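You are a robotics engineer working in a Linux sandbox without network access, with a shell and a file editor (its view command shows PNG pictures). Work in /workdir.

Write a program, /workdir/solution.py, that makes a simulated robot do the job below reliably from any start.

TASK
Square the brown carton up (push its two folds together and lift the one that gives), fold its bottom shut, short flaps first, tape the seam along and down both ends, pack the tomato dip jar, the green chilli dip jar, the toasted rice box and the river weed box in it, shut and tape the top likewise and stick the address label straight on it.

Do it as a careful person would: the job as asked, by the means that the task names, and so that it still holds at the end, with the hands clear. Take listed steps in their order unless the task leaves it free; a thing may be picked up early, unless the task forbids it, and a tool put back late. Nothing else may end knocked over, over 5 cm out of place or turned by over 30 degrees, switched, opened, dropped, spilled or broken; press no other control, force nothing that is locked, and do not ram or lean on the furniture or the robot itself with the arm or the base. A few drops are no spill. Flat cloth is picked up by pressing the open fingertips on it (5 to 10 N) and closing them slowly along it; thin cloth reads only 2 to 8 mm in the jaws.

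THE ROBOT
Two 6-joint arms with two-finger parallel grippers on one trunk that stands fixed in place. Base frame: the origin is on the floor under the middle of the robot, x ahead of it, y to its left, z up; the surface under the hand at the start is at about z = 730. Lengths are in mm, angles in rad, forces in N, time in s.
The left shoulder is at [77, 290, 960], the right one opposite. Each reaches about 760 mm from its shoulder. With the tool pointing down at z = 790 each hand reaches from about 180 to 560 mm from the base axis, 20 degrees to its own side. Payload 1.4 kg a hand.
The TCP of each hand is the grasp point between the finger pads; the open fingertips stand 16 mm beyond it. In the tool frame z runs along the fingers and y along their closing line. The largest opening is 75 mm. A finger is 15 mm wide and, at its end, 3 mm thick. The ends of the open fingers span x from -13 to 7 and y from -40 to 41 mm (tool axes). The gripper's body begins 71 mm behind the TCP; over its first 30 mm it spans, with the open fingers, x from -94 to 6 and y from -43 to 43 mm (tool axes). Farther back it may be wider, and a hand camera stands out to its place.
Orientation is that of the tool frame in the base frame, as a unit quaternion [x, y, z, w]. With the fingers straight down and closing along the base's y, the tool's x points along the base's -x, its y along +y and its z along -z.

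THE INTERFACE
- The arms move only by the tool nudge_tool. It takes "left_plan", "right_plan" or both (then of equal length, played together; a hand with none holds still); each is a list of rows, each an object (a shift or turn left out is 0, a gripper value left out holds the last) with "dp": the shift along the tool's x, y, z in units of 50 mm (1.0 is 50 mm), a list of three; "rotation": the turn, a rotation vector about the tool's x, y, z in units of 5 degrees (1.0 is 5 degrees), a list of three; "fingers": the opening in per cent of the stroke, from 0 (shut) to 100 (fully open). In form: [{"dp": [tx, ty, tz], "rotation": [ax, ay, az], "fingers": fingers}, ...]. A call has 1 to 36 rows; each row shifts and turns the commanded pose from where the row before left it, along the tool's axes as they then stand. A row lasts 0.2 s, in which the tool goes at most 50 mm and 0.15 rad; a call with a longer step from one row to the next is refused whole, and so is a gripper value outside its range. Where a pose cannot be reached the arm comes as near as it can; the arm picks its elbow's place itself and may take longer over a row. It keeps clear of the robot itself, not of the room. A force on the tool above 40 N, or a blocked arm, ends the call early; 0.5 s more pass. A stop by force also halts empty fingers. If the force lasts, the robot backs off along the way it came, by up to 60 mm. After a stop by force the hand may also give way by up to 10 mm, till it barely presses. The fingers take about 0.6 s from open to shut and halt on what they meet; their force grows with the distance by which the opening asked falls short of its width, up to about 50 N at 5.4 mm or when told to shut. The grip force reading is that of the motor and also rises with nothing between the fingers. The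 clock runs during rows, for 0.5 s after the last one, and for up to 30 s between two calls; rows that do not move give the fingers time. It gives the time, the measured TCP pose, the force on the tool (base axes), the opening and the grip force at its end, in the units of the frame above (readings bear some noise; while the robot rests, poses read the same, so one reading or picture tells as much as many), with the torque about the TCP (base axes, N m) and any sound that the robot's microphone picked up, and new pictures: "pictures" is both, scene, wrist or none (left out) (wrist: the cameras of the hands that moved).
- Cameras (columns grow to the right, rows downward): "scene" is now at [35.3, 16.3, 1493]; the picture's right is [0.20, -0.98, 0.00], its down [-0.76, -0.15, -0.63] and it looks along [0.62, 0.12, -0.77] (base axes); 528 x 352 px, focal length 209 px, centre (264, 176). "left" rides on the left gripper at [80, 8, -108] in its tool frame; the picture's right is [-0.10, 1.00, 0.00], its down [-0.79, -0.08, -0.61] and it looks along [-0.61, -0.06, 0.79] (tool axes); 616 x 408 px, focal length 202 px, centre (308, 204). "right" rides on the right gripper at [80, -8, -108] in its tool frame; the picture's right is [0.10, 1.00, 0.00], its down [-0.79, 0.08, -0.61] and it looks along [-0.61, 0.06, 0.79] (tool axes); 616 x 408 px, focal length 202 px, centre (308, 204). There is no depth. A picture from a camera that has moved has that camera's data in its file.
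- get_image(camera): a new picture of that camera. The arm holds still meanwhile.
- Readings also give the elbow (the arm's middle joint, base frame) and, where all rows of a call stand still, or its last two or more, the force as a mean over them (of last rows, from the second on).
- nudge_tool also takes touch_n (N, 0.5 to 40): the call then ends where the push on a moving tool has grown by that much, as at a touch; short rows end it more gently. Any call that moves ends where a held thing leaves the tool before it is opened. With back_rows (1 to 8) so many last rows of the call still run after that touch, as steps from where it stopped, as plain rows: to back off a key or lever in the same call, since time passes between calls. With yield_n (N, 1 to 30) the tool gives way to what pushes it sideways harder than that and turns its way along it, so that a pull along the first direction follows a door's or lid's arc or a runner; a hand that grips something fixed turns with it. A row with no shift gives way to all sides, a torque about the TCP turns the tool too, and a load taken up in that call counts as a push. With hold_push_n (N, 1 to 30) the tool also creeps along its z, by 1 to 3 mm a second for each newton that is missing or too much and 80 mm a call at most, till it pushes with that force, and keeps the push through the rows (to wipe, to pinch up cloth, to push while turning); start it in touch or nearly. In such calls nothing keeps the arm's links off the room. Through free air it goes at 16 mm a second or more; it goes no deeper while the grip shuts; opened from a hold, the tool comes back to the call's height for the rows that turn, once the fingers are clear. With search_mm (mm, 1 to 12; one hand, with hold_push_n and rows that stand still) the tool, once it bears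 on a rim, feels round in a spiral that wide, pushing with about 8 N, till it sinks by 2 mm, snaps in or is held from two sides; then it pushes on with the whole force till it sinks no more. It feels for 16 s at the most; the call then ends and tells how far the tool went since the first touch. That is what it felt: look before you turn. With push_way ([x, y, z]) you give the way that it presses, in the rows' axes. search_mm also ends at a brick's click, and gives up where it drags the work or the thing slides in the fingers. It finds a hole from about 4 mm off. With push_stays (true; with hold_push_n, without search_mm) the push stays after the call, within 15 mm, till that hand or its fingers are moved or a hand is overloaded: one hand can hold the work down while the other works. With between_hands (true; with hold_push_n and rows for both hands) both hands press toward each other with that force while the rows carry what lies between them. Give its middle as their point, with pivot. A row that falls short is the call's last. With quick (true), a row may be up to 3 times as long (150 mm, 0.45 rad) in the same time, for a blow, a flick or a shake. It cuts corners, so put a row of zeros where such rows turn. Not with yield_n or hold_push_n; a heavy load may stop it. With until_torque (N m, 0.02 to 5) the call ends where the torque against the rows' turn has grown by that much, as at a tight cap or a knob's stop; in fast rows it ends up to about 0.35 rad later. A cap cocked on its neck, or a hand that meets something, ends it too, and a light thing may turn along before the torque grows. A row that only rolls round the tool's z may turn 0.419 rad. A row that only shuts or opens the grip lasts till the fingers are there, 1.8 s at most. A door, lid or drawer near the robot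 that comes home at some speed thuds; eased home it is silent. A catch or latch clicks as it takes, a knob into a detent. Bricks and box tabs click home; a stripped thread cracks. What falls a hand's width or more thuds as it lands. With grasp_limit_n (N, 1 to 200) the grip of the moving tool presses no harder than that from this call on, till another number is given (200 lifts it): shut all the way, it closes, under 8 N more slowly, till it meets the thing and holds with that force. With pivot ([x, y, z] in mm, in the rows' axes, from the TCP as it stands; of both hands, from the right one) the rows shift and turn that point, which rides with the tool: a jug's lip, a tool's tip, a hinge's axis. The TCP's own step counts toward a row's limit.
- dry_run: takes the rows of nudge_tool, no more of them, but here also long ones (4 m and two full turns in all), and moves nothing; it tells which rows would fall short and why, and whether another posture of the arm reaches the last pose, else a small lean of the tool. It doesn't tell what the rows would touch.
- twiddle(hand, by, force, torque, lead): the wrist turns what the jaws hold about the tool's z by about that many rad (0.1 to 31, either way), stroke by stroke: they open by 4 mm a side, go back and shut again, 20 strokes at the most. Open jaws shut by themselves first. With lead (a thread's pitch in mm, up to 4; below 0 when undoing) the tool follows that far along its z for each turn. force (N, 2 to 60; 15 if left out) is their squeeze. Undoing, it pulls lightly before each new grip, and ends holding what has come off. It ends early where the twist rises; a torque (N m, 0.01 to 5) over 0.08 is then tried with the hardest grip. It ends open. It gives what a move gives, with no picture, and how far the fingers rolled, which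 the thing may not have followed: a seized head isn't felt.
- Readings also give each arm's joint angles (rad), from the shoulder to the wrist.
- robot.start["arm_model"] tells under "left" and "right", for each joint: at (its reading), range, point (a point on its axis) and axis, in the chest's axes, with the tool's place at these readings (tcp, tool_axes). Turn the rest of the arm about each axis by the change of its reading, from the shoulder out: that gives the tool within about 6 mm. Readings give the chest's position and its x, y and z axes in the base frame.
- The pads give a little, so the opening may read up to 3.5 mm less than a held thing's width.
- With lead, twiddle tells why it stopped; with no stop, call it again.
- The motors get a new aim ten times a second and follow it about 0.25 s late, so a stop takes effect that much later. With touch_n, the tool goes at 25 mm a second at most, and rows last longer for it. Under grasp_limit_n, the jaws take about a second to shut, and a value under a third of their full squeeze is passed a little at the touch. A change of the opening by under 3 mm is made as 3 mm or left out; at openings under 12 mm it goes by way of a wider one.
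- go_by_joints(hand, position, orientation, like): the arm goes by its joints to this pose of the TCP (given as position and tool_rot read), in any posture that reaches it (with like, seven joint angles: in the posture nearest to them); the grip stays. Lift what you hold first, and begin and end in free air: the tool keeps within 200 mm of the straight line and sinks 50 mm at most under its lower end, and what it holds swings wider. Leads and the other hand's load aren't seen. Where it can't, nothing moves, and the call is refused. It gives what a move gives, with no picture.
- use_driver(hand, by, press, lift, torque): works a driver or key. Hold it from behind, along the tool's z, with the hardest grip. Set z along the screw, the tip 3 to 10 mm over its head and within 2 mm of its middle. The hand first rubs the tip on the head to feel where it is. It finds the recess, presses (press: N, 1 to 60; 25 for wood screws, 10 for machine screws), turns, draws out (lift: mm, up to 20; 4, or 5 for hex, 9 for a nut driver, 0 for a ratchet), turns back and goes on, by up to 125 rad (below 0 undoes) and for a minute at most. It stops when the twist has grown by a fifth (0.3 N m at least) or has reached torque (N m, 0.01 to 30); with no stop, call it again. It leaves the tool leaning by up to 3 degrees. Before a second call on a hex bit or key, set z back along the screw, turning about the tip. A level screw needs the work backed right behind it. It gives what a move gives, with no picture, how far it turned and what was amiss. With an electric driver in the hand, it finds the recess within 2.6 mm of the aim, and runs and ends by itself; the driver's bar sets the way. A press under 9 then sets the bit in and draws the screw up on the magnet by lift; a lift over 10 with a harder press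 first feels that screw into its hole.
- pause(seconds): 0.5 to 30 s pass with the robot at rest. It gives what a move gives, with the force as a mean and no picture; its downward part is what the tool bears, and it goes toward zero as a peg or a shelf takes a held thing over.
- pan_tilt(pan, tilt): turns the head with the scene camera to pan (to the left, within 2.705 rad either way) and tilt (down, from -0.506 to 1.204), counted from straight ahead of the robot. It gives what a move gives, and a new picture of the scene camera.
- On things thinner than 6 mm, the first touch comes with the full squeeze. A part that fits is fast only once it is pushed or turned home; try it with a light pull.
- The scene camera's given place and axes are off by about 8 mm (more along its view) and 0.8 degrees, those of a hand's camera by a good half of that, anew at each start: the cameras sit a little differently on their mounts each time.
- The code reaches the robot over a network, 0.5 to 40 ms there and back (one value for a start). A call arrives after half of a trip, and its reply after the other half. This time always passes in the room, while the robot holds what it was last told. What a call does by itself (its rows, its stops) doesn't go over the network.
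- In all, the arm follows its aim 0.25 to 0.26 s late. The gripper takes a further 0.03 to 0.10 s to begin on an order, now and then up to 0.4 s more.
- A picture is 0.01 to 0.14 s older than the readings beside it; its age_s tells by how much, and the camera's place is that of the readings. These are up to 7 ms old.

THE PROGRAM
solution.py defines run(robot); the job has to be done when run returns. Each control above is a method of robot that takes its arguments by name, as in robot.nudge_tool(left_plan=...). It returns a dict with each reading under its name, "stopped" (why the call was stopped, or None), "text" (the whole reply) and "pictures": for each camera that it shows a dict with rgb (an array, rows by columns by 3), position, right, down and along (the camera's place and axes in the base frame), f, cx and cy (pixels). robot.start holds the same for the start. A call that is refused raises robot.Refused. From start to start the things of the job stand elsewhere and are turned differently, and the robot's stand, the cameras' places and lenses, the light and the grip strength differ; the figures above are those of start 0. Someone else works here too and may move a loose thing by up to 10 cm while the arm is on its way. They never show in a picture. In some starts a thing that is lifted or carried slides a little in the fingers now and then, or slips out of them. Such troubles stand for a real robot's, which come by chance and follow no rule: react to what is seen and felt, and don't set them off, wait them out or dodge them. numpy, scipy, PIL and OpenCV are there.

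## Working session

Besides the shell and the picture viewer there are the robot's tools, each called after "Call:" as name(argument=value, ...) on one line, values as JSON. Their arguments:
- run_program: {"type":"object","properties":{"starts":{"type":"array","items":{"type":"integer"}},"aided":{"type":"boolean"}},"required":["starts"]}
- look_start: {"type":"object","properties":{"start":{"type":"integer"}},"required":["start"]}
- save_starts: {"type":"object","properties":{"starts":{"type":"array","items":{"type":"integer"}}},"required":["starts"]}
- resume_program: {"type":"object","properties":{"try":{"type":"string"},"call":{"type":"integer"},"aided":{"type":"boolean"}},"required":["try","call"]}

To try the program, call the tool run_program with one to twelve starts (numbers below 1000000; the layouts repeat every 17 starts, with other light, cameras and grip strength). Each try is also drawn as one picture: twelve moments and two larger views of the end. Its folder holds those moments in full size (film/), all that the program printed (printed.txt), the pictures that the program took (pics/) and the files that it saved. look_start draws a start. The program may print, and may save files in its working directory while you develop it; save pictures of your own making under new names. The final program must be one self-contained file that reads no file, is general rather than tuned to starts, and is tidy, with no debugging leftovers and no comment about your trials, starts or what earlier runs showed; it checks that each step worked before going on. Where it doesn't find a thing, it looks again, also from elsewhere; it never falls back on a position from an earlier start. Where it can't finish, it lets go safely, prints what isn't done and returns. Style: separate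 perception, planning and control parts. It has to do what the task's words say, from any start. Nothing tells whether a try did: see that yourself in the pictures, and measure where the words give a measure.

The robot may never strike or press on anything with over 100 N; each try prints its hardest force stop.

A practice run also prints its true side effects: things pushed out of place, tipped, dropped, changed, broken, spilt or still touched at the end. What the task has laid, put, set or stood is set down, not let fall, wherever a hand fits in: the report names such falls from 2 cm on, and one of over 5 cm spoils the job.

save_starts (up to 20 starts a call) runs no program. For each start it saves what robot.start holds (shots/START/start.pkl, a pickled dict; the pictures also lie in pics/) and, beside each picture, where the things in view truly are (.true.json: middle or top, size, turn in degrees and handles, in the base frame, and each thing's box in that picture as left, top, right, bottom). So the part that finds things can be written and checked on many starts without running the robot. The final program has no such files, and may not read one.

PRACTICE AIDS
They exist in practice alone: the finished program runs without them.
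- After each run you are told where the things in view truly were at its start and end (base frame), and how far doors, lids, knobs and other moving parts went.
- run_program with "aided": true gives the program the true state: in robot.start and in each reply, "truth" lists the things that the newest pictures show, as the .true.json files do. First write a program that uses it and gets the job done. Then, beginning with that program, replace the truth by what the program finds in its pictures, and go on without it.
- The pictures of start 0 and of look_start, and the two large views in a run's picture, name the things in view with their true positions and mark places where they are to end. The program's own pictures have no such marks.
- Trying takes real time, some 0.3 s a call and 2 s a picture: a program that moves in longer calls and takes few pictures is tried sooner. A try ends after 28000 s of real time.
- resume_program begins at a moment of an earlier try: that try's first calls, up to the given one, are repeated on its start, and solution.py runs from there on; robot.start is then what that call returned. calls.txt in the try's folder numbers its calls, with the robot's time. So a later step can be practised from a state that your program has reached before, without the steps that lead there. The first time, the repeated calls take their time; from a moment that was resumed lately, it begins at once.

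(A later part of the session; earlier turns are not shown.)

```bash
cd /workdir && cat src/10_geometry.py
```

```text
import copy

import cv2
import numpy as np
from scipy.ndimage import find_objects, map_coordinates
from scipy.spatial.transform import Rotation

# ======================================================================
# Geometry: poses, the arm's kinematics and the shapes of the things
# ======================================================================

TABLE = 730.0
PLATE_FRONT, PLATE_TOP = 175.0, 896.0
X, Y, Z = np.eye(3)


class Trouble(Exception):
    """A step did not work."""


def vec(*values):
    return np.array(values, float)


def norm(v):
    return np.linalg.norm(v, axis=-1)


def unit(v):
    return np.asarray(v, float) / norm(v)[..., None]


def cross(a, b):
    return a[..., [1, 2, 0]] * b[..., [2, 0, 1]] - a[..., [2, 0, 1]] * b[..., [1, 2, 0]]


def apply(R, v):
    v = np.asarray(v, float)
    return v @ R.T if R.ndim == 2 else (R @ v[..., None])[..., 0]


def about(axis, radians):
    """Rotations about one of the three coordinate axes."""
    R = np.zeros(np.shape(radians) + (3, 3))
    i, j = (axis + 1) % 3, (axis + 2) % 3
    R[..., axis, axis] = 1
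    R[..., i, i] = R[..., j, j] = np.cos(radians)
    R[..., j, i] = np.sin(radians)
    R[..., i, j] = -R[..., j, i]
    return R


def rx(degrees):
    return about(0, np.radians(degrees))


def ry(degrees):
    return about(1, np.radians(degrees))


def rz(degrees):
    return about(2, np.radians(degrees))


def sin(degrees):
    return np.sin(np.radians(degrees))


def cos(degrees):
    return np.cos(np.radians(degrees))


def exp_rot(v):
    return Rotation.from_rotvec(np.reshape(v, (-1, 3))).as_matrix().reshape(np.shape(v) + (3,))


def log_rot(R):
    return Rotation.from_matrix(R).as_rotvec()


def wrap(degrees, period=360):
    return (degrees + period / 2) % period - period / 2


def heading(v):
    return np.degrees(np.arctan2(v[..., 1], v[..., 0]))


def axes(z, x):
    """The frame whose z is given and whose x is nearest to the given one."""
    z = unit(z)
    x = unit(x - z * (x * z).sum(-1, keepdims=True))
    return np.stack(np.broadcast_arrays(x, cross(z, x), z), -1)


def down(yaw=0, pitch=0, roll=0):
    """Fingers down, pitched forward, headed by yaw and rolled about themselves."""
    return rz(yaw) @ ry(-pitch) @ np.diag([-1.0, 1, -1]) @ rz(roll)


def grid(*ranges):
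    """All combinations of the values, as one flat array for each range."""
    return [g.ravel().astype(float) for g in np.meshgrid(*ranges, indexing="ij")]


class Pose:
    """A place and an orientation, or an array of them."""

    def __init__(self, p=(0, 0, 0), R=np.eye(3)):
        p, R = np.asarray(p, float), np.asarray(R, float)
        if p.shape[:-1] != R.shape[:-2]:
            shape = np.broadcast_shapes(p.shape[:-1], R.shape[:-2])
            p, R = np.broadcast_to(p, shape + (3,)), np.broadcast_to(R, shape + (3, 3))
        self.p, self.R = p, R

    @staticmethod
    def stack(poses, axis=0):
        return Pose(np.stack(np.broadcast_arrays(*[pose.p for pose in poses]), axis),
                    np.stack(np.broadcast_arrays(*[pose.R for pose in poses]), axis))

    def __mul__(self, other):
        return Pose(self(other.p), self.R @ other.R)

    def __call__(self, points):
        return apply(self.R, points) + self.p

    def __getitem__(self, index):
        return Pose(self.p[index], self.R[index])

    def inverse(self):
        R = np.swapaxes(self.R, -1, -2)
        return Pose(-apply(R, self.p), R)

    def local(self, points):
        return apply(np.swapaxes(self.R, -1, -2), points - self.p)

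    def moved(self, shift):
        return Pose(self.p + shift, self.R)

    def backed(self, distance):
        """Drawn back along its own z."""
        return self.moved(-distance * self.R[..., 2])

    def turned(self, R, centre):
        return Pose(centre + apply(R, self.p - centre), R @ self.R)

    def towards(self, other, part):
        part = np.asarray(part, float)[..., None]
        return Pose(self.p + (other.p - self.p) * part,
                    self.R @ exp_rot(log_rot(self.R.T @ other.R) * part))

    def gap(self, other):
        """Distance in mm and angle in radians to another pose."""
        cosine = ((self.R * other.R).sum((-1, -2)) - 1) / 2
        return norm(other.p - self.p), np.arccos(np.clip(cosine, -1, 1))


def twist(before, after):
    """The shift and the turn, in base axes, from one pose to another."""
    return np.concatenate([after.p - before.p, log_rot(after.R @ before.R.T)])


def twisted(pose, change):
    return Pose(pose.p + change[:3], exp_rot(change[3:6]) @ pose.R)


def on_table(x, y, yaw, height=0.0):
    return Pose(np.stack(np.broadcast_arrays(x, y, TABLE + height), -1), rz(yaw))


FINGERTIP = vec(0, 0, 16)


def finger_outline():
    """Points on the four long edges of the shut fingers, in the tool's frame; the tip's corners first."""
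    z, back, side = grid(range(16, -40, -2), (0, 1), (1, -1))
    x = np.where(back, np.interp(-z, (-16, 0, 20, 35, 45), (-13, -22, -42, -62, -94)), 6.5)
    return np.column_stack([x, side * np.interp(-z, (-16, 20, 55), (3, 10, 25)), z])


FINGER = finger_outline()


def foremost(R, way):
    """The corner of the shut fingertips that leads along a way."""
    return FINGER[np.argmax(apply(np.swapaxes(R, -1, -2), way) @ FINGER[:4].T, -1)]


def tip_pose(point, R, tip=FINGERTIP):
    """The tool pose that puts a point of the tool at a place."""
    return Pose(point - apply(R, tip), R)


class Chain:
    """An arm's kinematics as its motors tell them."""
    JOINTS = [0, 1, 3, 4, 5, 6]
    SHOULDER, UPPER, FORE, WRIST, HAND = 20.0, 264.0, vec(245, 0, 60), 74.0, vec(44, 0, 166.3)
    FOLDED_ELBOW = 2.55
    TOOL = np.array([[0.0, 0, 1], [0, 1, 0], [-1, 0, 0]])

    def __init__(self, name, model):
        self.side = 1 if name == "right" else -1
        self.base = vec(60, -300 * self.side, 960)
        self.low, self.high = np.array(model["range"])[self.JOINTS].T
        self.high[2] = min(self.high[2], self.FOLDED_ELBOW)

    def links(self, q):
        """The tool's pose, and a point and the direction of each joint's axis."""
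        q = np.moveaxis(q, -1, 0)
        yaw = about(2, self.side * q[0])
        upper = yaw @ about(1, q[1])
        fore = upper @ about(1, q[2] - np.pi / 2)
        link = fore @ about(1, q[3])
        wrist = link @ about(2, self.side * (np.pi / 2 - q[4]))
        tool = wrist @ about(0, self.side * q[5]) @ self.TOOL
        points = self.base + np.cumsum(np.stack(
            [0 * yaw[..., 0], self.SHOULDER * yaw[..., 0], self.UPPER * upper[..., 2],
             fore @ self.FORE, self.WRIST * link[..., 0], 0 * yaw[..., 0]], -2), -2)
        directions = np.stack([self.side * yaw[..., 2], yaw[..., 1], yaw[..., 1], yaw[..., 1],
                               -self.side * link[..., 2], self.side * wrist[..., 0]], -2)
        return Pose(points[..., 5, :] + tool @ self.HAND, tool), points, directions

    def forward(self, q):
        return self.links(q)[0]

    def inverse(self, pose):
        """Joint angles for poses, regardless of their ranges, and the reach that is to spare."""
        wrist = pose(-self.HAND) - self.base
        yaw = np.arctan2(wrist[..., 1], wrist[..., 0])
        R = about(2, -yaw) @ pose.R @ self.TOOL.T
        pitch = np.arctan2(-R[..., 2, 0], R[..., 0, 0])
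        swing = np.arcsin(np.clip(R[..., 1, 0], -1, 1))
        roll = np.arctan2(-R[..., 1, 2], R[..., 1, 1])
        ahead = norm(wrist[..., :2]) - self.SHOULDER - self.WRIST * np.cos(pitch)
        up = wrist[..., 2] + self.WRIST * np.sin(pitch)
        span, fore = np.hypot(ahead, up), norm(self.FORE)
        bend = np.arccos(np.clip((span ** 2 - self.UPPER ** 2 - fore ** 2) / (2 * self.UPPER * fore), -1, 1))
        shoulder = np.arctan2(ahead, up) - np.arctan2(fore * np.sin(bend), self.UPPER + fore * np.cos(bend))
        elbow = bend + np.arctan2(self.FORE[2], self.FORE[0])
        q = [self.side * yaw, shoulder, elbow, pitch - shoulder - elbow + np.pi / 2,
             np.pi / 2 - self.side * swing, self.side * roll]
        return np.stack(q, -1), self.UPPER + fore - span


class ArmModel:
    """The true arm: the chain with its calibration, its flex and its camera's mount."""
    STIFFNESS = vec(80, 80, 80, 10.5, 10.5, 10.5)
    FLEX = 0.15 / STIFFNESS
    GIVE = 1 / STIFFNESS + FLEX
    SAG = np.radians([0, 0.3, 0.4, 1.0, 1.0, 0])
    SPREAD = np.concatenate([np.radians([0.6, 0.5, 0.9, 3.5, 2.5, 1.3]), [20] * 3,
                             [3, 3, 6], np.radians([0.5] * 3)])

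    def __init__(self, chain, mount):
        self.chain, self.given_mount = chain, mount
        self.calibration = np.zeros(15)

    def sag(self, q):
        tool, points, directions = self.chain.links(q)
        hand, forearm = tool((-40, 0, -110))[..., None, :], points[..., 2:4, :].mean(-2, keepdims=True)
        lever = -cross(directions, hand - points)[..., 2]
        lever[..., :3] -= cross(directions, forearm - points)[..., :3, 2]
        return self.SAG * lever / 300

    def true_joints(self, q_read):
        return q_read + self.calibration[:6] + self.sag(q_read)

    def read_joints(self, q):
        return q - self.calibration[:6] - self.sag(q)

    def links(self, q):
        tool, points, directions = self.chain.links(q)
        shift = self.calibration[6:9]
        return tool.moved(shift), points + shift, directions

    def forward(self, q):
        return self.links(q)[0]

    def inverse(self, pose):
        """Joint angles for poses, and how far (rad) they stay within the arm's limits."""
        q, spare = self.chain.inverse(pose.moved(-self.calibration[6:9]))
        return q, np.minimum(self.margin(q), spare / 80)

    def margin(self, q):
        offset = self.calibration[:6]
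        return np.minimum(q - self.chain.low - np.maximum(offset, 0),
                          self.chain.high + np.minimum(offset, 0) - q).min(-1)

    def torques(self, q, force, at=(0, 0, 0)):
        """Joint torques with which a point of the tool exerts a force."""
        tool, points, directions = self.links(q)
        return cross(directions, tool(at)[..., None, :] - points) @ np.asarray(force, float) / 1000

    def stiffness(self, q, at):
        """Force per mm at a point of the tool."""
        levers = self.torques(q, np.eye(3), at)
        return np.linalg.inv(1000 * levers.T @ (levers * self.GIVE[:, None]))

    def mount(self, calibration=None):
        c = self.calibration if calibration is None else calibration
        return self.given_mount * Pose(c[9:12], exp_rot(c[12:15]))

    def camera(self, q_sagged, calibration):
        tool = self.chain.forward(q_sagged + calibration[:6]).moved(calibration[6:9])
        return tool * self.mount(calibration)


class Solid:
    """A box, or an upright cylinder, about the origin of its pose."""
    CORNERS = np.column_stack(grid((-1, 1), (-1, 1), (-1, 1)))

    def __init__(self, pose, size, cylinder=False):
        self.pose, self.half, self.cylinder = pose, vec(*size) / 2, cylinder

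    def placed(self, pose):
        return Solid(pose * self.pose, 2 * self.half, self.cylinder)

    def distance(self, points):
        local = np.abs(self.pose.local(points))
        if self.cylinder:
            local[..., 0], local[..., 1] = np.hypot(local[..., 0], local[..., 1]), 0
        beyond = local - self.half
        return norm(np.maximum(beyond, 0)) + np.minimum(beyond.max(-1), 0)

    def hides(self, eye, points):
        """Whether the solid stands between an eye and each of some points."""
        start = self.pose.local(eye)
        way = self.pose.local(points) - start + 1e-9
        first, second = (-self.half - start) / way, (self.half - start) / way
        entry, leaving = np.minimum(first, second).max(-1), np.maximum(first, second).min(-1)
        return (entry < leaving) & (leaving > 0) & (entry < 0.98)

    def vertices(self):
        if self.cylinder:
            angle, z = grid(range(0, 360, 15), (-1, 1))
            return self.pose(np.column_stack([1.005 * cos(angle), 1.005 * sin(angle), z]) * self.half)
        return self.pose(self.CORNERS * self.half)

    def balls(self, spacing=30):
        """Balls (x, y, z, radius) that stand in for the solid while it is carried."""
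        radius = min(self.half.min(), spacing / 2)
        points = np.column_stack(grid(*[np.linspace(radius - h, h - radius, 1 + int(np.ceil(
            2 * (h - radius) / spacing))) for h in self.half]))
        if self.cylinder:
            points[:, :2] *= np.minimum(1, (self.half[0] - radius) / (norm(points[:, :2]) + 1e-6))[:, None]
        return np.column_stack([self.pose(points), np.full(len(points), radius)])


class Cloud:
    """A set of balls (x, y, z, radius) that serves as a solid."""

    def __init__(self, balls):
        self.balls = balls

    def placed(self, pose):
        return Cloud(np.column_stack([pose(self.balls[:, :3]), self.balls[:, 3]]))

    def distance(self, points):
        centres = self.balls[:, :3]
        squares = (points ** 2).sum(-1)[..., None] + (centres ** 2).sum(-1) - 2 * points @ centres.T
        return (np.sqrt(np.maximum(squares, 0)) - self.balls[:, 3]).min(-1)


def block(xs, ys, zs):
    """The box that spans three ranges."""
    low, high = vec(xs, ys, zs).T
    return Solid(Pose((low + high) / 2), high - low)


def distance(solids, points):
    """The distance of each point from the nearest of some solids."""
    return np.min([solid.distance(points) for solid in solids] + [np.full(np.shape(points)[:-1], 500.0)], 0)


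class Thing:
    """A rigid thing: the solids that fill it, and those (marks) that show its paints."""
    PRINT = 0.0

    def __init__(self, name, shape, paints=(), marks=None, turns=range(0, 180, 15)):
        self.name, self.shape, self.paints, self.turns = name, shape, paints, turns
        self.marks, self.pose = marks or shape, on_table(0, 0, 0)

    def at(self, pose):
        other = copy.copy(self)
        other.pose = pose
        return other

    def changed(self, change):
        return self.at(twisted(self.pose, change))

    def bodies(self):
        return [self.pose(mark.vertices()) for mark in self.marks]

    def solids(self):
        return [solid.placed(self.pose) for solid in self.shape]

    def balls(self, frame):
        """Balls that stand in for the thing, in the frame of the hand that carries it."""
        return np.vstack([solid.placed(frame.inverse()).balls(24) for solid in self.solids()])

    def gap(self, solids, poses=None):
        """How far the thing is from some solids, or would be at each of some poses."""
        balls = np.vstack([solid.balls(36) for solid in self.shape])
        poses = self.pose if poses is None else poses[:, None]
        return (distance(solids, poses(balls[:, :3])) - balls[:, 3]).min(-1) - 5


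class Jar(Thing):
    def __init__(self, name, paint):
        super().__init__(name, [Solid(Pose((0, 0, 33)), (52, 52, 66), True)], [paint],
                         [Solid(Pose((0, 0, 58.5)), (43.5, 43.5, 15), True)], turns=[0])


class Packet(Thing):
    """A small box. A white print, so many mm long, parts its paint."""
    PRINT = 50.0

    def __init__(self, name, paint, size):
        middle = Pose((0, 0, size[2] / 2))
        super().__init__(name, [Solid(middle, size)], [paint, "white"], [Solid(middle, vec(*size) - (1, 1.5, 1))])


GOODS = [Jar("tomato dip jar", "red"), Jar("green chilli dip jar", "green"),
         Packet("river weed box", "teal", (45, 85, 35)), Packet("toasted rice box", "yellow", (45, 75, 40))]


class Label(Thing):
    """The address label. Its y runs along it, away from the end that overhangs the feeder."""
    WIDTH, LENGTH, FEEDER_TOP = 76.0, 114.0, 75.0

    def __init__(self):
        super().__init__("address label", [Solid(Pose(), (self.WIDTH + 1, self.LENGTH + 1, 0.2))], ["white"])
        self.pose = on_table(0, 0, 0, self.FEEDER_TOP)

    def feeder(self):
        return Thing("label feeder", [block((-60, 60), (-34, 84), (-self.FEEDER_TOP, 0))]).at(self.pose)


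class Gun(Thing):
    """The tape gun. Its frame is under its middle as it lies, x toward its head."""
    ROLLER, ROLLER_RADIUS = vec(141, -50, 29), 12.0
    WEIGHT, BALANCE = 4.3, vec(30, -5, 25)
    ROLL, HANDLE = vec(38, 10, 29), vec(-86.5, -17, 29)

    def __init__(self):
        shape = [Solid(Pose(self.ROLL), (105, 105, 56), True), Solid(Pose(self.HANDLE), (134, 22, 36)),
                 Solid(Pose(self.ROLLER), (24, 24, 56), True), Solid(Pose((118, -26, 29), rz(-55)), (50, 20, 56)),
                 Solid(Pose((0, -3, 3)), (70, 50, 6))]
        marks = [Solid(Pose(self.ROLL + (0, 0, 25)), (73, 73, 1), True), Solid(Pose(self.HANDLE), (127.5, 17.5, 29.5))]
        super().__init__("tape gun", shape, ["red"], marks, turns=range(0, 360, 8))


class Carton(Thing):
    """The carton. Its frame lies in the middle of the squared walls: x runs from the
    left wall to the right, y from the bottom to the top, z from front to back."""
    LENGTH, WIDTH, CARD, FLAP = 210.0, 150.0, 3.5, 75.0
    HINGE = {"front": 48.0, "right": 44.5, "back": 48.0, "left": 44.5}
    ENDS = {"bottom": -1, "top": 1}
    HALF = vec(LENGTH / 2 + CARD, 48 + CARD / 2, WIDTH / 2 + CARD)
    FLAT = 2.1

    def __init__(self, pose=on_table(0, 0, 0, HALF[2] + 2.2), shear=FLAT):
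        self.name, self.paints, self.turns = "carton", ["card", "tape"], range(0, 180, 6)
        self.pose, self.shear = pose, shear
        self.flaps = {(wall, end): 0.0 for wall in self.HINGE for end in self.ENDS}

    def folded(self, flaps=(), shear=None):
        other = copy.copy(self)
        other.flaps, other.shear = {**self.flaps, **dict(flaps)}, self.shear if shear is None else shear
        return other

    def changed(self, change):
        """After the pose, a change may go on with the shear and the eight flaps."""
        other = super().changed(change)
        if len(change) == 6:
            return other
        return other.folded(zip(self.flaps, np.add(list(self.flaps.values()), change[7:])), self.shear + change[6])

    def corners(self):
        """The four upright creases: front left, front right, back right, back left."""
        a, b = vec(-self.LENGTH / 2, 0, -self.WIDTH / 2), vec(self.LENGTH / 2, 0, -self.WIDTH / 2)
        side = self.WIDTH * vec(cos(self.shear), 0, sin(self.shear))
        return [a, b, b + side, a + side]

    def wall(self, name):
        """A wall's frame in the carton's: x along it, y up it, z inward. Also its length."""
        corners, i = self.corners(), list(self.HINGE).index(name)
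        a, b = corners[i], corners[(i + 1) % 4]
        R = ry(-(0, self.shear, 180, self.shear + 180)[i])
        return Pose((a + b) / 2 - R[:, 2] * self.CARD / 2, R), norm(b - a)

    def hinge(self, name, end, angle=None):
        sign = self.ENDS[end]
        angle = self.flaps[name, end] if angle is None else angle
        return Pose((0, sign * self.HINGE[name], 0), np.diag([sign, sign, 1.0]) @ rx(angle))

    def flap(self, name, end, angle=None):
        """A flap's frame in the room: at its hinge, y out along it, z to its inner face."""
        return self.pose * self.wall(name)[0] * self.hinge(name, end, angle)

    def panels(self):
        """The twelve boards as solids in the carton's frame."""
        panels = {}
        for name, hinge in self.HINGE.items():
            frame, length = self.wall(name)
            panels[name, "wall"] = Solid(frame, (length, 2 * hinge, self.CARD))
            for end in self.ENDS:
                panels[name, end] = Solid(frame * self.hinge(name, end) * Pose((0, self.FLAP / 2, 0)),
                                          (length - 2 * self.CARD, self.FLAP, self.CARD))
        return panels

    LOOSE = np.concatenate([[10, 10, 2], np.radians([1.5, 1.5, 6]), [6], [6] * 8])

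    def standing(self, place, end):
        """Its pose on a place with that end up: the bottom while all is open, or the top once the bottom is shut."""
        height = self.HINGE["front"] + self.FLAP + 0.5 if end == "bottom" else self.HALF[1]
        return place * Pose(height * Z, rx(90 * self.ENDS[end]))

    def outline(self):
        """Points round the flat carton, in its frame."""
        x, y = grid(np.linspace(-105, 255, 9), np.linspace(-123, 123, 7))
        return np.column_stack([x, y, 0 * x + 6 - self.HALF[2]])[(np.abs(x - 75) > 179) | (np.abs(y) > 122)]

    @property
    def shape(self):
        return list(self.panels().values())

    marks = shape
```

```bash
cd /workdir && cat src/30_planning.py src/35_plans.py
```

```text
# ======================================================================
# Planning
# ======================================================================

def hand_balls(opening):
    """Balls (x, y, z, radius) that fill the gripper, in the tool's frame; fingertips first."""
    balls = []
    for z, xs, out, radius in ((13, (-9, 2), 1.5, 3), (4, (-14, -6, 2), 1.5, 4), (-10, (-25, -12, 0), 2, 6),
                               (-28, (-44, -24, -3), 5, 9), (-55, (-80, -57, -33, -8), 11, 14)):
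        balls += [(x, side * (opening / 2 + out), z, radius) for side in (1, -1) for x in xs]
    balls += [(x, y, -84, 16) for x in (-80, -56, -32, -8) for y in (-29, 0, 29)]
    balls += [(-44, 0, z, 31) for z in (-115, -140, -170)]
    balls += [(x, 0, -118, 10) for x in (0, 25, 50)] + [(86, 0, -116, 24)]
    return np.array(balls, float)


TIP_BALLS, FINGER_BALLS = 10, 22
ARM_RADII = vec(34, 44, 36, 36, 38, 40, 58, 42, 42)


def body_balls(model, q, opening, held=None):
    """Centres and radii of the balls that fill an arm and what it holds."""
    tool, points, directions = model.links(q)
    hand = hand_balls(opening)
    hand = hand if held is None else np.vstack([hand, held])
    centres = tool.p[..., None, :] + hand[:, :3] @ np.swapaxes(tool.R, -1, -2)
    shoulder, elbow, wrist, swivel = np.moveaxis(points[..., 1:5, :], -2, 0)
    arm = [swivel - 68 * model.chain.side * directions[..., 4, :]]
    arm += [wrist + (elbow - wrist) * part for part in (0, 0.2, 0.4, 0.6, 0.8, 1)]
    arm += [elbow + (shoulder - elbow) * part for part in (0.3, 0.6)]
    return np.concatenate([centres, np.stack(arm, -2)], -2), np.concatenate([hand[:, 3], ARM_RADII])


def distance_to(solids, centres, radii):
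    """The least distance of each set of balls from some solids."""
    least = np.full(centres.shape[:-2], 200.0)
    low, high = centres.min(tuple(range(centres.ndim - 1))), centres.max(tuple(range(centres.ndim - 1)))
    for solid in solids:
        reach = np.abs(solid.pose.R) @ solid.half + 120
        if (solid.pose.p + reach > low).all() and (solid.pose.p - reach < high).all():
            least = np.minimum(least, (solid.distance(centres) - radii).min(-1))
    return least


def distance_between(first, second):
    """The least distance between two sets of balls."""
    (a, a_radii), (b, b_radii) = first, second
    squares = (a ** 2).sum(-1)[..., None] + (b ** 2).sum(-1)[..., None, :] - 2 * a @ np.swapaxes(b, -1, -2)
    return (np.sqrt(np.maximum(squares, 0)) - a_radii[:, None] - b_radii).min((-1, -2))


class Space:
    """The room as one arm finds it.

    The whole arm keeps off the solids, and off the balls of the other arm. The first
    few balls of the fingers, and what the hand holds, may touch what is near."""
    BODY = [Solid(Pose((-20, 0, 868)), (390, 1000, 56)), Solid(Pose((0, 0, 1200)), (80, 80, 620), True)]

    def __init__(self, model, opening, solids, near=(), other=None, held=None, free_balls=TIP_BALLS):
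        self.model, self.opening, self.other, self.held = model, opening, other, held
        self.solids, self.near, self.free_balls = [*self.BODY, *solids], list(near), free_balls

    def balls(self, q):
        return body_balls(self.model, q, self.opening, self.held)

    def clearance(self, q):
        centres, radii = self.balls(q)
        least = distance_to(self.solids, centres, radii)
        if self.near:
            rest = np.r_[self.free_balls:len(hand_balls(0)), -len(ARM_RADII):0]
            least = np.minimum(least, distance_to(self.near, centres[..., rest, :], radii[rest]))
        if self.other is not None:
            least = np.minimum(least, distance_between((centres, radii), self.other) - 10)
        return least

    def passable(self, a, b, floor):
        count = 2 + int(np.abs((b - a) * vec(500, 500, 400, 260, 200, 110)).sum() / 22)
        q = np.linspace(a, b, count)
        return (self.clearance(q) >= floor(q)).all()

    def route(self, start, goal):
        """Joint waypoints from start to goal through free air, with room to spare if there is any."""
        try:
            return self.route_with(18.0, start, goal)
        except Trouble:
            return self.route_with(6.0, start, goal)

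    def route_with(self, margin, start, goal):
        ends = np.array([start, goal])
        places, slack = self.model.forward(ends), np.minimum(self.clearance(ends), margin) - 1.5

        def floor(q):
            length, angle = places.gap(self.model.forward(q)[:, None])
            return np.minimum(margin, (slack + 0.1 * (length + 100 * angle)).min(1))

        if self.passable(start, goal, floor):
            return [goal]
        outs, ins = self.escapes(start, floor), self.escapes(goal, floor)
        ways = sorted(([start, a, b, goal] for a in outs for b in ins), key=lambda way: norm(np.diff(way, axis=0)).sum())
        for way in ways:
            if self.passable(way[1], way[2], floor):
                return self.shortened(way, floor)
        way = self.grow_trees(*[max(side, key=lambda q: self.clearance(q)) for side in (outs, ins)], floor)
        return self.shortened([start, *way, goal], floor)

    def escapes(self, q, floor):
        """A posture itself, and those that are freely reached from it by backing and rising."""
        pose = self.model.forward(q)
        back, up = vec((0, 60, 40, 0, 60, 0), (70, 0, 70, 140, 140, 220))
        joints, margin = self.model.inverse(pose.backed(back[:, None]).moved(up[:, None] * Z))
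        return [q] + [other for other in joints[margin > 0.03] if self.passable(q, other, floor)]

    def grow_trees(self, start, goal, floor):
        trees, random = [([start], [None]), ([goal], [None])], np.random.default_rng(0)
        low = np.maximum(np.minimum(start, goal) - 0.9, self.model.chain.low + 0.1)
        high = np.minimum(np.maximum(start, goal) + 0.9, self.model.chain.high - 0.1)

        def extend(tree, target, step):
            nodes, parents = tree
            i = int(np.argmin(norm(np.array(nodes) - target)))
            q = nodes[i] + (target - nodes[i]) * min(1, step / (norm(target - nodes[i]) + 1e-9))
            if not self.passable(nodes[i], q, floor):
                return False
            nodes.append(q)
            parents.append(i)
            return True

        def branch(tree):
            i, way = len(tree[0]) - 1, []
            while i is not None:
                way.append(tree[0][i])
                i = tree[1][i]
            return way

        for n in range(600):
            one, other = trees[n % 2], trees[1 - n % 2]
            target = random.uniform(low, high)
            if n % 4 < 2:
                target = np.clip(random.normal(one[0][random.integers(len(one[0]))], 0.25), low, high)
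            if extend(one, target, 0.4) and extend(other, one[0][-1], 9):
                return branch(trees[0])[::-1] + branch(trees[1])[1:]
        raise Trouble("no free way for the arm was found")

    def shortened(self, way, floor):
        short, i = [], 0
        while i < len(way) - 1:
            i = next(j for j in range(len(way) - 1, i, -1) if j == i + 1 or self.passable(way[i], way[j], floor))
            short.append(way[i])
        return short


class Demand:
    """Rows of tool poses that an arm has to reach, with so much room (mm) and so much play (rad)."""

    def __init__(self, space, poses, room=15.0, play=0.25):
        self.space, self.room = space, room
        self.q, margin = space.model.inverse(Pose.stack(poses, 1))
        self.suppleness = np.minimum(margin.min(1) / play, 1)
        self.suppleness[np.abs(np.diff(self.q, axis=1)).max((1, 2), initial=0) > 2.0] = -1

    def roominess(self, rows):
        return self.space.clearance(self.q[rows]).min(1) / self.room


def ranked(demands, cost, count=1):
    """The best few rows that meet all demands, each with its score: 1 at best, less its cost."""
    merit = np.min([demand.suppleness for demand in demands], 0)
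    cost = np.broadcast_to(cost, merit.shape)
    order = np.nonzero((merit > 0) & np.isfinite(cost))[0]
    order, best = order[np.argsort((cost - merit)[order], kind="stable")], []
    for first in range(0, len(order), 60):
        rows = order[first:first + 60]
        if len(best) == count and (merit - cost)[rows[0]] <= best[-1][1]:
            break
        for demand in demands:
            if len(rows):
                merit[rows] = np.minimum(merit[rows], demand.roominess(rows))
                rows = rows[merit[rows] > 0]
        best = sorted(best + list(zip(rows, (merit - cost)[rows])), key=lambda pair: -pair[1])[:count]
    return best


def best_of(options, what):
    """The rest of the option whose first item, its score, is the highest."""
    if not options:
        raise Trouble(f"no way was found to {what}")
    return max(options, key=lambda option: option[0])[1:]


def choose(what, demands, cost):
    return best_of([(score, row) for row, score in ranked(demands, cost)], what)[0]


class Touch:
    """A fingertip on a point of a thing. The point is in the thing's frame, the tool's R in the room's."""

    def __init__(self, point, R, tip):
        self.point, self.R, self.tip = point, R, tip

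    def pose(self, frame, shift=0):
        return tip_pose(frame(self.point) + shift, self.R, self.tip)


class Hold:
    """A grip on a thing: the tool's pose in the thing's frame, and the opening and the length of the way in."""

    def __init__(self, arm, pose, opening, way_in):
        self.arm, self.pose, self.opening, self.way_in = arm, pose, opening, way_in

    def hover(self, frame):
        return (frame * self.pose).backed(self.way_in)

    def settled(self, part):
        """The grip after the thing has turned some part of the way to lie flush between the pads."""
        closing = self.pose.R[:, 1]
        turn = cross(closing, unit(closing * (1, 1, 0)))
        return Pose(self.pose.p, exp_rot(part * turn) @ self.pose.R)


def aims(arm, point, pitches, swings=range(-45, 46, 15), rolls=range(-120, 121, 20)):
    """Orientations of a tool near a point, counted from the plane that the arm works in."""
    pitch, swing, roll = grid(pitches, swings, rolls)
    return down(heading(point - arm.model.chain.base), pitch) @ rx(swing) @ rz(roll)


def slipperiness(R, way):
    """A cost for pushing along a way with the fingers' smooth back edge."""
    return 4 * np.maximum(0, -0.05 - apply(np.swapaxes(R, -1, -2), way)[..., 0])


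def slide(start, goal, part, haste=1.0):
    """Poses part of the way along the table from a start to goals. Haste lets the shift outrun the turn."""
    turn = wrap(heading(goal.R[..., 0]) - heading(start.R[:, 0]))
    return Pose(start.p + (goal.p - start.p) * np.minimum(1, part * haste)[..., None], rz(part * turn) @ start.R)


class Planner:
    """Chooses places for things, and ways for the hands that are within reach and free."""
    FAR_ROOM = block((545, 900), (-700, -10), (TABLE, TABLE + 200))
    PARKS = {"left": Pose((230, 430, 1000), down(20, 20)), "right": Pose((130, -560, 1000), down(-70, 20))}

    def __init__(self, world, left, right):
        self.world, self.left, self.right = world, left, right

    def other(self, arm):
        return self.left if arm is self.right else self.right

    def space(self, arm, opening=None, put=(), touch=(), skip=(), other="as it is", **options):
        """An arm's room, with some things put elsewhere, some to be touched and some left out."""
        things = {**self.world.things, **{thing.name: thing for thing in put}}
        left_out = [*skip, *[thing.name for thing in touch]]
        return Space(arm.model, arm.opening if opening is None else opening,
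                     [solid for name, thing in things.items() if name not in left_out for solid in thing.solids()],
                     [solid for thing in touch for solid in thing.solids()],
                     self.other(arm).balls() if isinstance(other, str) else other, arm.held, **options)

    def lookouts(self, arm, point, count, distances, room):
        """Postures from which a hand's camera sees a point, as unlike each other as can be."""
        random, n = np.random.default_rng(0), 1500 + 400 * count
        eye = point + unit(np.column_stack([random.uniform(-1.3, 0.4, n), random.uniform(-1.3, 1.3, n), np.ones(n)])
                           ) * random.uniform(*distances, (n, 1))
        R = axes(point - eye, vec(1, 0.01, 0.02)) @ rz(random.uniform(0, 360, n)) @ rx(-random.uniform(10, 28, n))
        demand = Demand(self.space(arm), [Pose(eye, R) * arm.model.mount().inverse()], room, 0.15)
        q = demand.q[demand.suppleness >= 1, 0][demand.roominess(demand.suppleness >= 1) >= 1]
        if not len(q):
            raise Trouble("no place to look from was found")
        weights = vec(1.5, 1.5, 1.5, 1, 1, 0.6)
        picks = [np.argmin(norm((q - (arm.q_goal if count == 1 else q.mean(0))) * weights))]
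        while len(picks) < count:
            picks.append(np.argmax(norm((q[:, None] - q[picks]) * weights).min(1)))
        return list(q[picks])

    def press(self, arm, point, frames, space):
        """A shut fingertip that presses down on a point of a thing, in each of the thing's frames."""
        R = aims(arm, frames[0](point), range(0, 81, 10))
        touch = Touch(point, R, foremost(R, -Z))
        poses = [touch.pose(frames[0], 30 * Z)] + [touch.pose(frame) for frame in frames]
        cost = 0.8 * (1 + R[:, 2, 2]) + slipperiness(R, -Z)
        return [(Touch(point, R[row], touch.tip[row]), score) for row, score in ranked([Demand(space, poses, 10)], cost)]

    # ---------------------------------------------------------------- places for the carton

    def work_place(self):
        """Where the carton stands for the work: x runs along it to the right, y away from the robot."""
        x, y, yaw = grid(range(400, 580, 10), range(-260, -80, 10), (-46, -52, -58))
        places = on_table(x, y, yaw)[:, None]
        foot = places(np.column_stack(grid((-108, 0, 108), (-78, 78), (20,))))
        sweep = places(np.column_stack(grid((-128, 0, 128), (-90, 40, 160), (20,))))
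        fixed = self.world.solids("table", "carton", *[good.name for good in GOODS])
        cost = np.hypot(x - 480, y + 160) + np.abs(yaw + 52) * 2
        cost += 4 * np.maximum(0, 15 - self.world.table.inset(foot).min(1))
        cost += 2 * np.maximum(0, 25 - distance(fixed, sweep).min(1))
        return places[np.argmin(cost), 0]

    def work_room(self, place):
        """The room that goods have to leave free for the standing carton, and for taking up the gun."""
        return [block((-128, 128), (-100, 170), (0, 200)).placed(place),
                block((-230, 130), (-150, 130), (0, 200)).placed(self.world["tape gun"].pose)]

    @staticmethod
    def flat_frame(carton_pose):
        """The frame on the table under the flat carton's middle."""
        return carton_pose.moved(75 * carton_pose.R[..., 0] + (TABLE - carton_pose.p[..., 2:]) * Z)

    FOLD_HEIGHTS = {-1: 3.0, 1: 9.0}
    FOLD_WAYS = {-1: ((-192, 30), (-192, 3), (-180, 3), (-205, 25), (-280, 100)),
< truncated lines 309-313 >
...s corner before the left (-1) or the right (1) fold.

        The hand leans, and is so far open that the corner is at that height while the other finger is on the table."""
        R = rx(pitch) @ rz(-6 * side) @ axes(vec(-side * sin(24), 0, -cos(24)), -Y)
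        opening = np.max((height or Planner.FOLD_HEIGHTS[side]) / np.abs(R[..., 2, 1])) - 6
        opening *= opening > 3
        corner = vec(6.5, side * (opening / 2 + 3), 16)
        return Go(frame * tip_pose(vec(x, -10, z), R, corner), opening, at=corner)

    def squaring_room(self):
        """The room that the carton and the hands need while it is squared, in the flat frame."""
        legs = [self.fold_tool(Pose(), side, pitch, *place)
                for side, way in self.FOLD_WAYS.items() for place in way for pitch in (0, 8)]
        balls = np.vstack([Cloud(hand_balls(leg.opening) + (0, 0, 0, 10)).placed(leg.to).balls for leg in legs])
        return [block((-188, 188), (-131, 131), (0, 200)), block((-250, 0), (-131, 131), (60, 200)),
                Cloud(balls[balls[:, 2] - balls[:, 3] < 80])]

    @staticmethod
    def swept_room(start, goal, haste):
        """The room that the flat carton sweeps on its way."""
        return [block((-188, 188), (-131, 131), (0, 200)).placed(slide(start, goal, np.array(part), haste))
                for part in np.linspace(0.1, 1, 10)]

    def fold_demands(self, frames, pitches, skip):
        return [Demand(self.space(arm, 8 + 8 * side, touch=[World.TOP], skip=skip, other=None, free_balls=FINGER_BALLS),
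                       [self.fold_tool(frames, side, pitch, *place).to for place in self.FOLD_WAYS[side]], 10, 0.15)
                for arm, side, pitch in zip((self.left, self.right), (-1, 1), pitches)]

    @staticmethod
    def flap_room(frame):
        """How much farther from the robot the carton lies than a hand needs to get at its near flaps."""
        return frame.p[..., 0] - 402 - 1.5 * (heading(frame.R[..., 0]) + 90)

    def fold_pitches(self, frame):
        """How far each hand pitches forward to square the carton where it lies, or None if it cannot."""
        pitch_left, pitch_right = grid((0, 8, 16), (0, 8, 16))
        demands = self.fold_demands(frame, (pitch_left, pitch_right), ["carton"])
        if self.flap_room(frame) > 0 and self.world.table.inset(frame(vec((-200, -30, 0), (200, -30, 0)))).min() > 0:
            for row, score in ranked(demands, (pitch_left + pitch_right) / 100):
                if score > 0.25:
                    return pitch_left[row], pitch_right[row]
        return None

    def squaring_place(self):
        """The flat frame at which to square the carton, and the haste of the way there."""
        carton, goods = self.world["carton"], self.world.goods()
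        start = self.flat_frame(carton.pose)
        x, y, yaw, haste, pitch = grid(range(380, 541, 15), range(-280, -59, 15), range(-111, -68, 7), (1, 3), (0, 8))
        goals = on_table(x, y, yaw)
        outline = start.local(carton.pose(carton.outline()))
        fixed = self.world.solids("table", "carton", *[good.name for good in goods])
        rooms = self.squaring_room()
        room, gaps = np.full(len(x), 50.0), [good.gap(rooms, goals.inverse() * good.pose) for good in goods]
        for part in np.linspace(0.125, 1, 8):
            frames = slide(start, goals, part, haste)
            room = np.minimum(room, distance(fixed, frames[:, None](outline)).min(1) - min(15, 100 * part - 15))
            gaps = [np.minimum(gap, good.gap(rooms[:1], frames.inverse() * good.pose)) for gap, good in zip(gaps, goods)]
        inset = self.world.table.inset(goals[:, None](vec((-200, -50, 0), (200, -50, 0)))).min(1)
        length, angle = start.gap(goals)
        cost = length / 600 + angle / 4 + pitch / 60 + np.abs(yaw + 90) / 200 + haste / 100
        cost += np.maximum(0, -room) / 10 + np.maximum(0, 20 - inset) / 25
        cost += sum(0.3 * (gap < 0) + np.clip(8 - gap, 0, 8) / 80 for gap in gaps)
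        demands = self.fold_demands(goals, (pitch, 0 * pitch), ["carton", *[good.name for good in goods]])
        for demand in demands:
            demand.room = 18
        row = choose("square the carton", demands, np.where(self.flap_room(goals) > 6, cost, np.inf))
        return goals[row], haste[row]

    def carton_drag(self, start, goal):
        """A fingertip of each hand on the flat carton, to drag it from one flat frame to another."""
        frames = [slide(start, goal, np.array(part)) for part in (0, 0.5, 1)]
        carton, best = self.world["carton"], []
        points = np.column_stack(grid(range(-140, 141, 35), (-80, -40, 0, 40, 80), (8,)))
        places = np.array([frame(points) for frame in frames])
        points, places = (array[..., self.world.table.inset(places).min(0) > 20, :] for array in (points, places))
        first, second = (index.astype(int) for index in grid(range(len(points)), range(len(points))))
        reach = [norm((places - arm.model.chain.base)[..., :2]).max(0) for arm in (self.left, self.right)]
        cost = np.abs(norm(points[first] - points[second]) - 190) + 0.5 * norm(points[first] + points[second])
        cost += 0.5 * np.maximum(0, reach[0][first] - 480) + 0.5 * np.maximum(0, reach[1][second] - 480)
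        cost += np.maximum(0, 140 - (places[:, first, 1] - places[:, second, 1]).min(0))
        for i in np.argsort(cost)[:6]:
            room = {"touch": [World.TOP], "skip": [carton.name], "free_balls": FINGER_BALLS}
            for right, merit in self.press(self.right, points[second[i]], frames, self.space(self.right, 0, other=None, **room)):
                balls = self.right.balls([right.pose(frame) for frame in frames[:1] + frames], 0)
                for left, score in self.press(self.left, points[first[i]], frames, self.space(self.left, 0, other=balls, **room)):
                    best.append((min(merit, score) - cost[i] / 300, {self.left: left, self.right: right}))
        return best_of(best, "drag the carton")[0]

    # ---------------------------------------------------------------- holding the carton by a flap

    @staticmethod
    def flap_grips(along, slant, flip, depth=53.0):
        """Tool poses in a flap's frame, with the fingers astride it and pointing at its hinge but for a slant."""
        return Pose(np.stack(np.broadcast_arrays(along, depth, 0.0), -1), rz(slant) @ axes(-Y, X) @ rz(flip))

    @staticmethod
    def upending(carton, goal, part):
        """The carton on its way from lying to standing, with its lowest edge just clear of the table."""
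        pose = carton.pose.towards(goal, part)
        ends = [carton.HALF[1] if carton.flaps["front", end] > 45 else 123.5 for end in Carton.ENDS]
        lowest = pose(np.column_stack(grid((-108, 108), (-ends[0], ends[1]), (-78, 78))))[:, 2].min()
        return pose.moved((TABLE + min(25, 100 * part) - lowest) * Z)

    def stopovers(self, place):
        """The work place, and then other free places for the standing carton, the nearest first."""
        x, y, yaw = grid(range(-80, 41, 40), range(-60, 61, 40), (0, 25, 50))
        places = Pose(place.p + np.column_stack([x, y, 0 * x]), rz(yaw) @ place.R)
        foot = places[:, None](np.column_stack(grid((-108, -54, 0, 54, 108), (-78, 0, 78), (20,))))
        room = np.minimum(distance(self.world.solids("table", "carton"), foot) - 10, self.world.table.inset(foot) - 5).min(1)
        order = np.argsort(np.hypot(x, y) + 2 * yaw)
        return [place] + [places[i] for i in order if room[i] > 0]

    def upend(self, end, place):
        """How a hand takes the lying carton by its upper long flap to stand it with that end up.

        Returns the wall, the hold in the flap's frame, the flap's bend at the start, and the goal."""
        carton, options = self.world["carton"], []
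        wall = max(("front", "back"), key=lambda name: carton.flap(name, end, 0).p[2])
        along, slant, flip, bend = grid(range(-45, 46, 15), range(-70, 71, 10), (0, 180), (-12, -20, -28, -35))
        bend, grips = np.minimum(bend, carton.flaps[wall, end]), self.flap_grips(along, slant, flip)
        entry = Pose((carton.flap(wall, end) * grips).p, (carton.flap(wall, end, bend) * grips).R)
        for arm in (self.left, self.right):
            demand = Demand(self.space(arm, 70, other=None), [entry.backed(back) for back in (55, 25, 0)], 8, 0.15)
            found = ranked([demand], -bend / 150 + np.abs(along) / 300 + np.abs(slant) / 500, 120)
            rows, merit = np.array([row for row, _ in found], int), np.array([score for _, score in found])
            for k, stop in enumerate(self.stopovers(place)[:24] * bool(found)):
                goal = carton.standing(stop, end)
                way = [carton.at(self.upending(carton, goal, part)).flap(wall, end, bend[rows] * max(0, 1 - 3 * part))
                       * grips[rows] for part in (0, 0.17, 0.33, 0.67, 1)]
                final = carton.at(goal).flap(wall, end, 0) * grips[rows]
                demand = Demand(self.space(arm, 26, skip=[carton.name], other=None), way + [final, final.backed(60)], 12, 0.15)
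                options += [(score - 0.3 * (k > 0) - k / 200, Hold(arm, grips[rows[i]], 70, 55), bend[rows[i]], goal)
                            for i, score in ranked([demand], -merit)]
        return (wall, *best_of(options, "stand the carton up"))

    def shift(self, end, goal):
        """The wall and the hold by which to carry the standing carton by an upper flap to a goal."""
        carton, options = self.world["carton"], []
        along, slant, flip = grid((-30, 0, 30), range(-70, 71, 10), (0, 180))
        grips = self.flap_grips(along, slant, flip)
        for wall in Carton.HINGE:
            way = [carton.at(carton.pose.towards(goal, part)).flap(wall, end) * grips for part in (0, 0.5, 1)]
            for arm in (self.left, self.right) * bool(abs(carton.flaps[wall, end]) < 25):
                demands = [Demand(self.space(arm, 40, other=None), [way[0].backed(55), way[0]], 8),
                           Demand(self.space(arm, 40, skip=[carton.name], other=None),
                                  [pose.moved(20 * Z) for pose in way] + [way[-1].backed(55)])]
                options += [(score - 0.1 * (wall in ("left", "right")), wall, Hold(arm, grips[row], 40, 55))
                            for row, score in ranked(demands, np.abs(along) / 200 + np.abs(slant) / 500)]
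        return best_of(options, "carry the carton")

    # ---------------------------------------------------------------- the goods

    @staticmethod
    def good_grips(good):
        """Tool poses in a good's frame, and what each costs."""
        height = 2 * good.shape[0].half[2]
        if isinstance(good, Jar):
            yaw, pitch, along, lean = grid(range(0, 360, 15), (-30, -20, -10, 0, 15, 30, 45, 55, 62), (0,), (0,))
        else:
            yaw, pitch, along, lean = grid((90, 270), (-30, -20, -10, 0, 15, 30, 40, 48, 55), (-24, -12, 0, 12, 24),
                                           (-24, -12, 0, 12, 24))
        place = np.stack([0 * yaw, along, height - 4 + 0 * yaw], -1)
        return Pose(place, ry(lean) @ down(yaw, pitch)), np.abs(pitch) / 150 + np.abs(along) / 120 + np.abs(lean) / 30

    def picks(self, good, arm, count):
        """The best few holds of a hand on a good, each with its score."""
        grips, cost = self.good_grips(good)
        poses, found = good.pose * grips, []
        for opening, penalty in ((75, 0), (2 * good.shape[0].half[0] + 14, 0.1)):
            space = self.space(arm, opening, touch=[World.TOP], skip=[good.name], other=None)
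            demand = Demand(space, [poses.backed(70), poses.backed(35), poses, poses.moved(30 * Z)], 10, 0.2)
            lowest = poses.p[:, 2] + 16 * poses.R[:, 2, 2] - opening / 2 * np.abs(poses.R[:, 2, 1]) - TABLE
            found += [(Hold(arm, grips[row], opening, 70), score)
                      for row, score in ranked([demand], np.where(lowest > 3, cost + penalty, np.inf), count)]
        return sorted(found, key=lambda pair: -pair[1])[:count]

    def free_spots(self, good, rooms, better_not):
        """Poses on the table for a good, clear of all else and of some rooms, and what each costs."""
        table = self.world.table
        x, y, turn = grid(np.arange(34 - table.half[0], 120, 15), np.arange(table.half[1] - 34, -table.half[1], -15),
                          range(-90, 91, 30))
        spots = Pose(table.pose(np.column_stack([x, y, 0 * x])), rz(turn) @ good.pose.R)
        gap = np.minimum(good.gap(self.world.solids("table", good.name), spots) - 8, good.gap(rooms, spots) - 4)
        keep = (gap > 0) & (table.inset(spots[:, None](good.shape[0].vertices())).min(1) > 8)
        spots, gap = spots[keep], gap[keep]
        cost = norm(spots.p - good.pose.p) / 800 + np.maximum(0, 15 - gap) / 60 + np.abs(turn[keep]) / 900
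        return spots, cost + 0.8 * (good.gap(better_not, spots) < 4)

    def move_away(self, good, rooms, better_not=()):
        """A hold on a good and a pose for it outside some rooms, or None if no hand can take it there."""
        spots, costs = self.free_spots(good, rooms, better_not)
        best = []
        for arm in (self.left, self.right):
            for hold, merit in self.picks(good, arm, 5):
                poses = spots * hold.settled(0.5)
                space = self.space(arm, min(hold.opening, 64), touch=[World.TOP], skip=[good.name], other=None)
                demand = Demand(space, [poses.moved(30 * Z), poses, poses.backed(60)], 12, 0.3)
                best += [(score + merit, hold, spots[row]) for row, score in ranked([demand], costs)]
        return max(best, key=lambda option: option[0])[1:] if best else None

    def pull(self, packet):
        """A hand, its fingertip on a box that is too far away to be gripped, and the pose to drag the box to."""
        dx, dy = grid(range(-120, 121, 20), range(-120, 121, 20))
        shifts, solids, options = np.column_stack([dx, dy, 0 * dx]), self.world.solids("table", packet.name), []
        gap = np.min([packet.gap(solids, packet.pose.moved(part * shifts)) - 12 * part for part in (0.25, 0.5, 0.75, 1)], 0)
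        shifts = shifts[(gap > min(0, packet.gap(solids)) - 3) & (np.hypot(dx, dy) > 30)
                        & (self.world.table.inset(packet.pose.p + shifts) > 50)]
        for arm in (self.left, self.right):
            reach = norm((packet.pose.p + shifts - arm.model.chain.base)[:, :2])
            for i in np.argsort(reach)[:4]:
                point = packet.pose.local(packet.pose.p - 6 * unit(shifts[i])) + 2 * packet.shape[0].half[2] * Z
                goal, space = packet.pose.moved(shifts[i]), self.space(arm, 0, touch=[packet], other=None)
                options += [(score - reach[i] / 100, arm, touch, goal)
                            for touch, score in self.press(arm, point, [packet.pose, goal], space)]
        return best_of(options, f"reach the {packet.name}")
```

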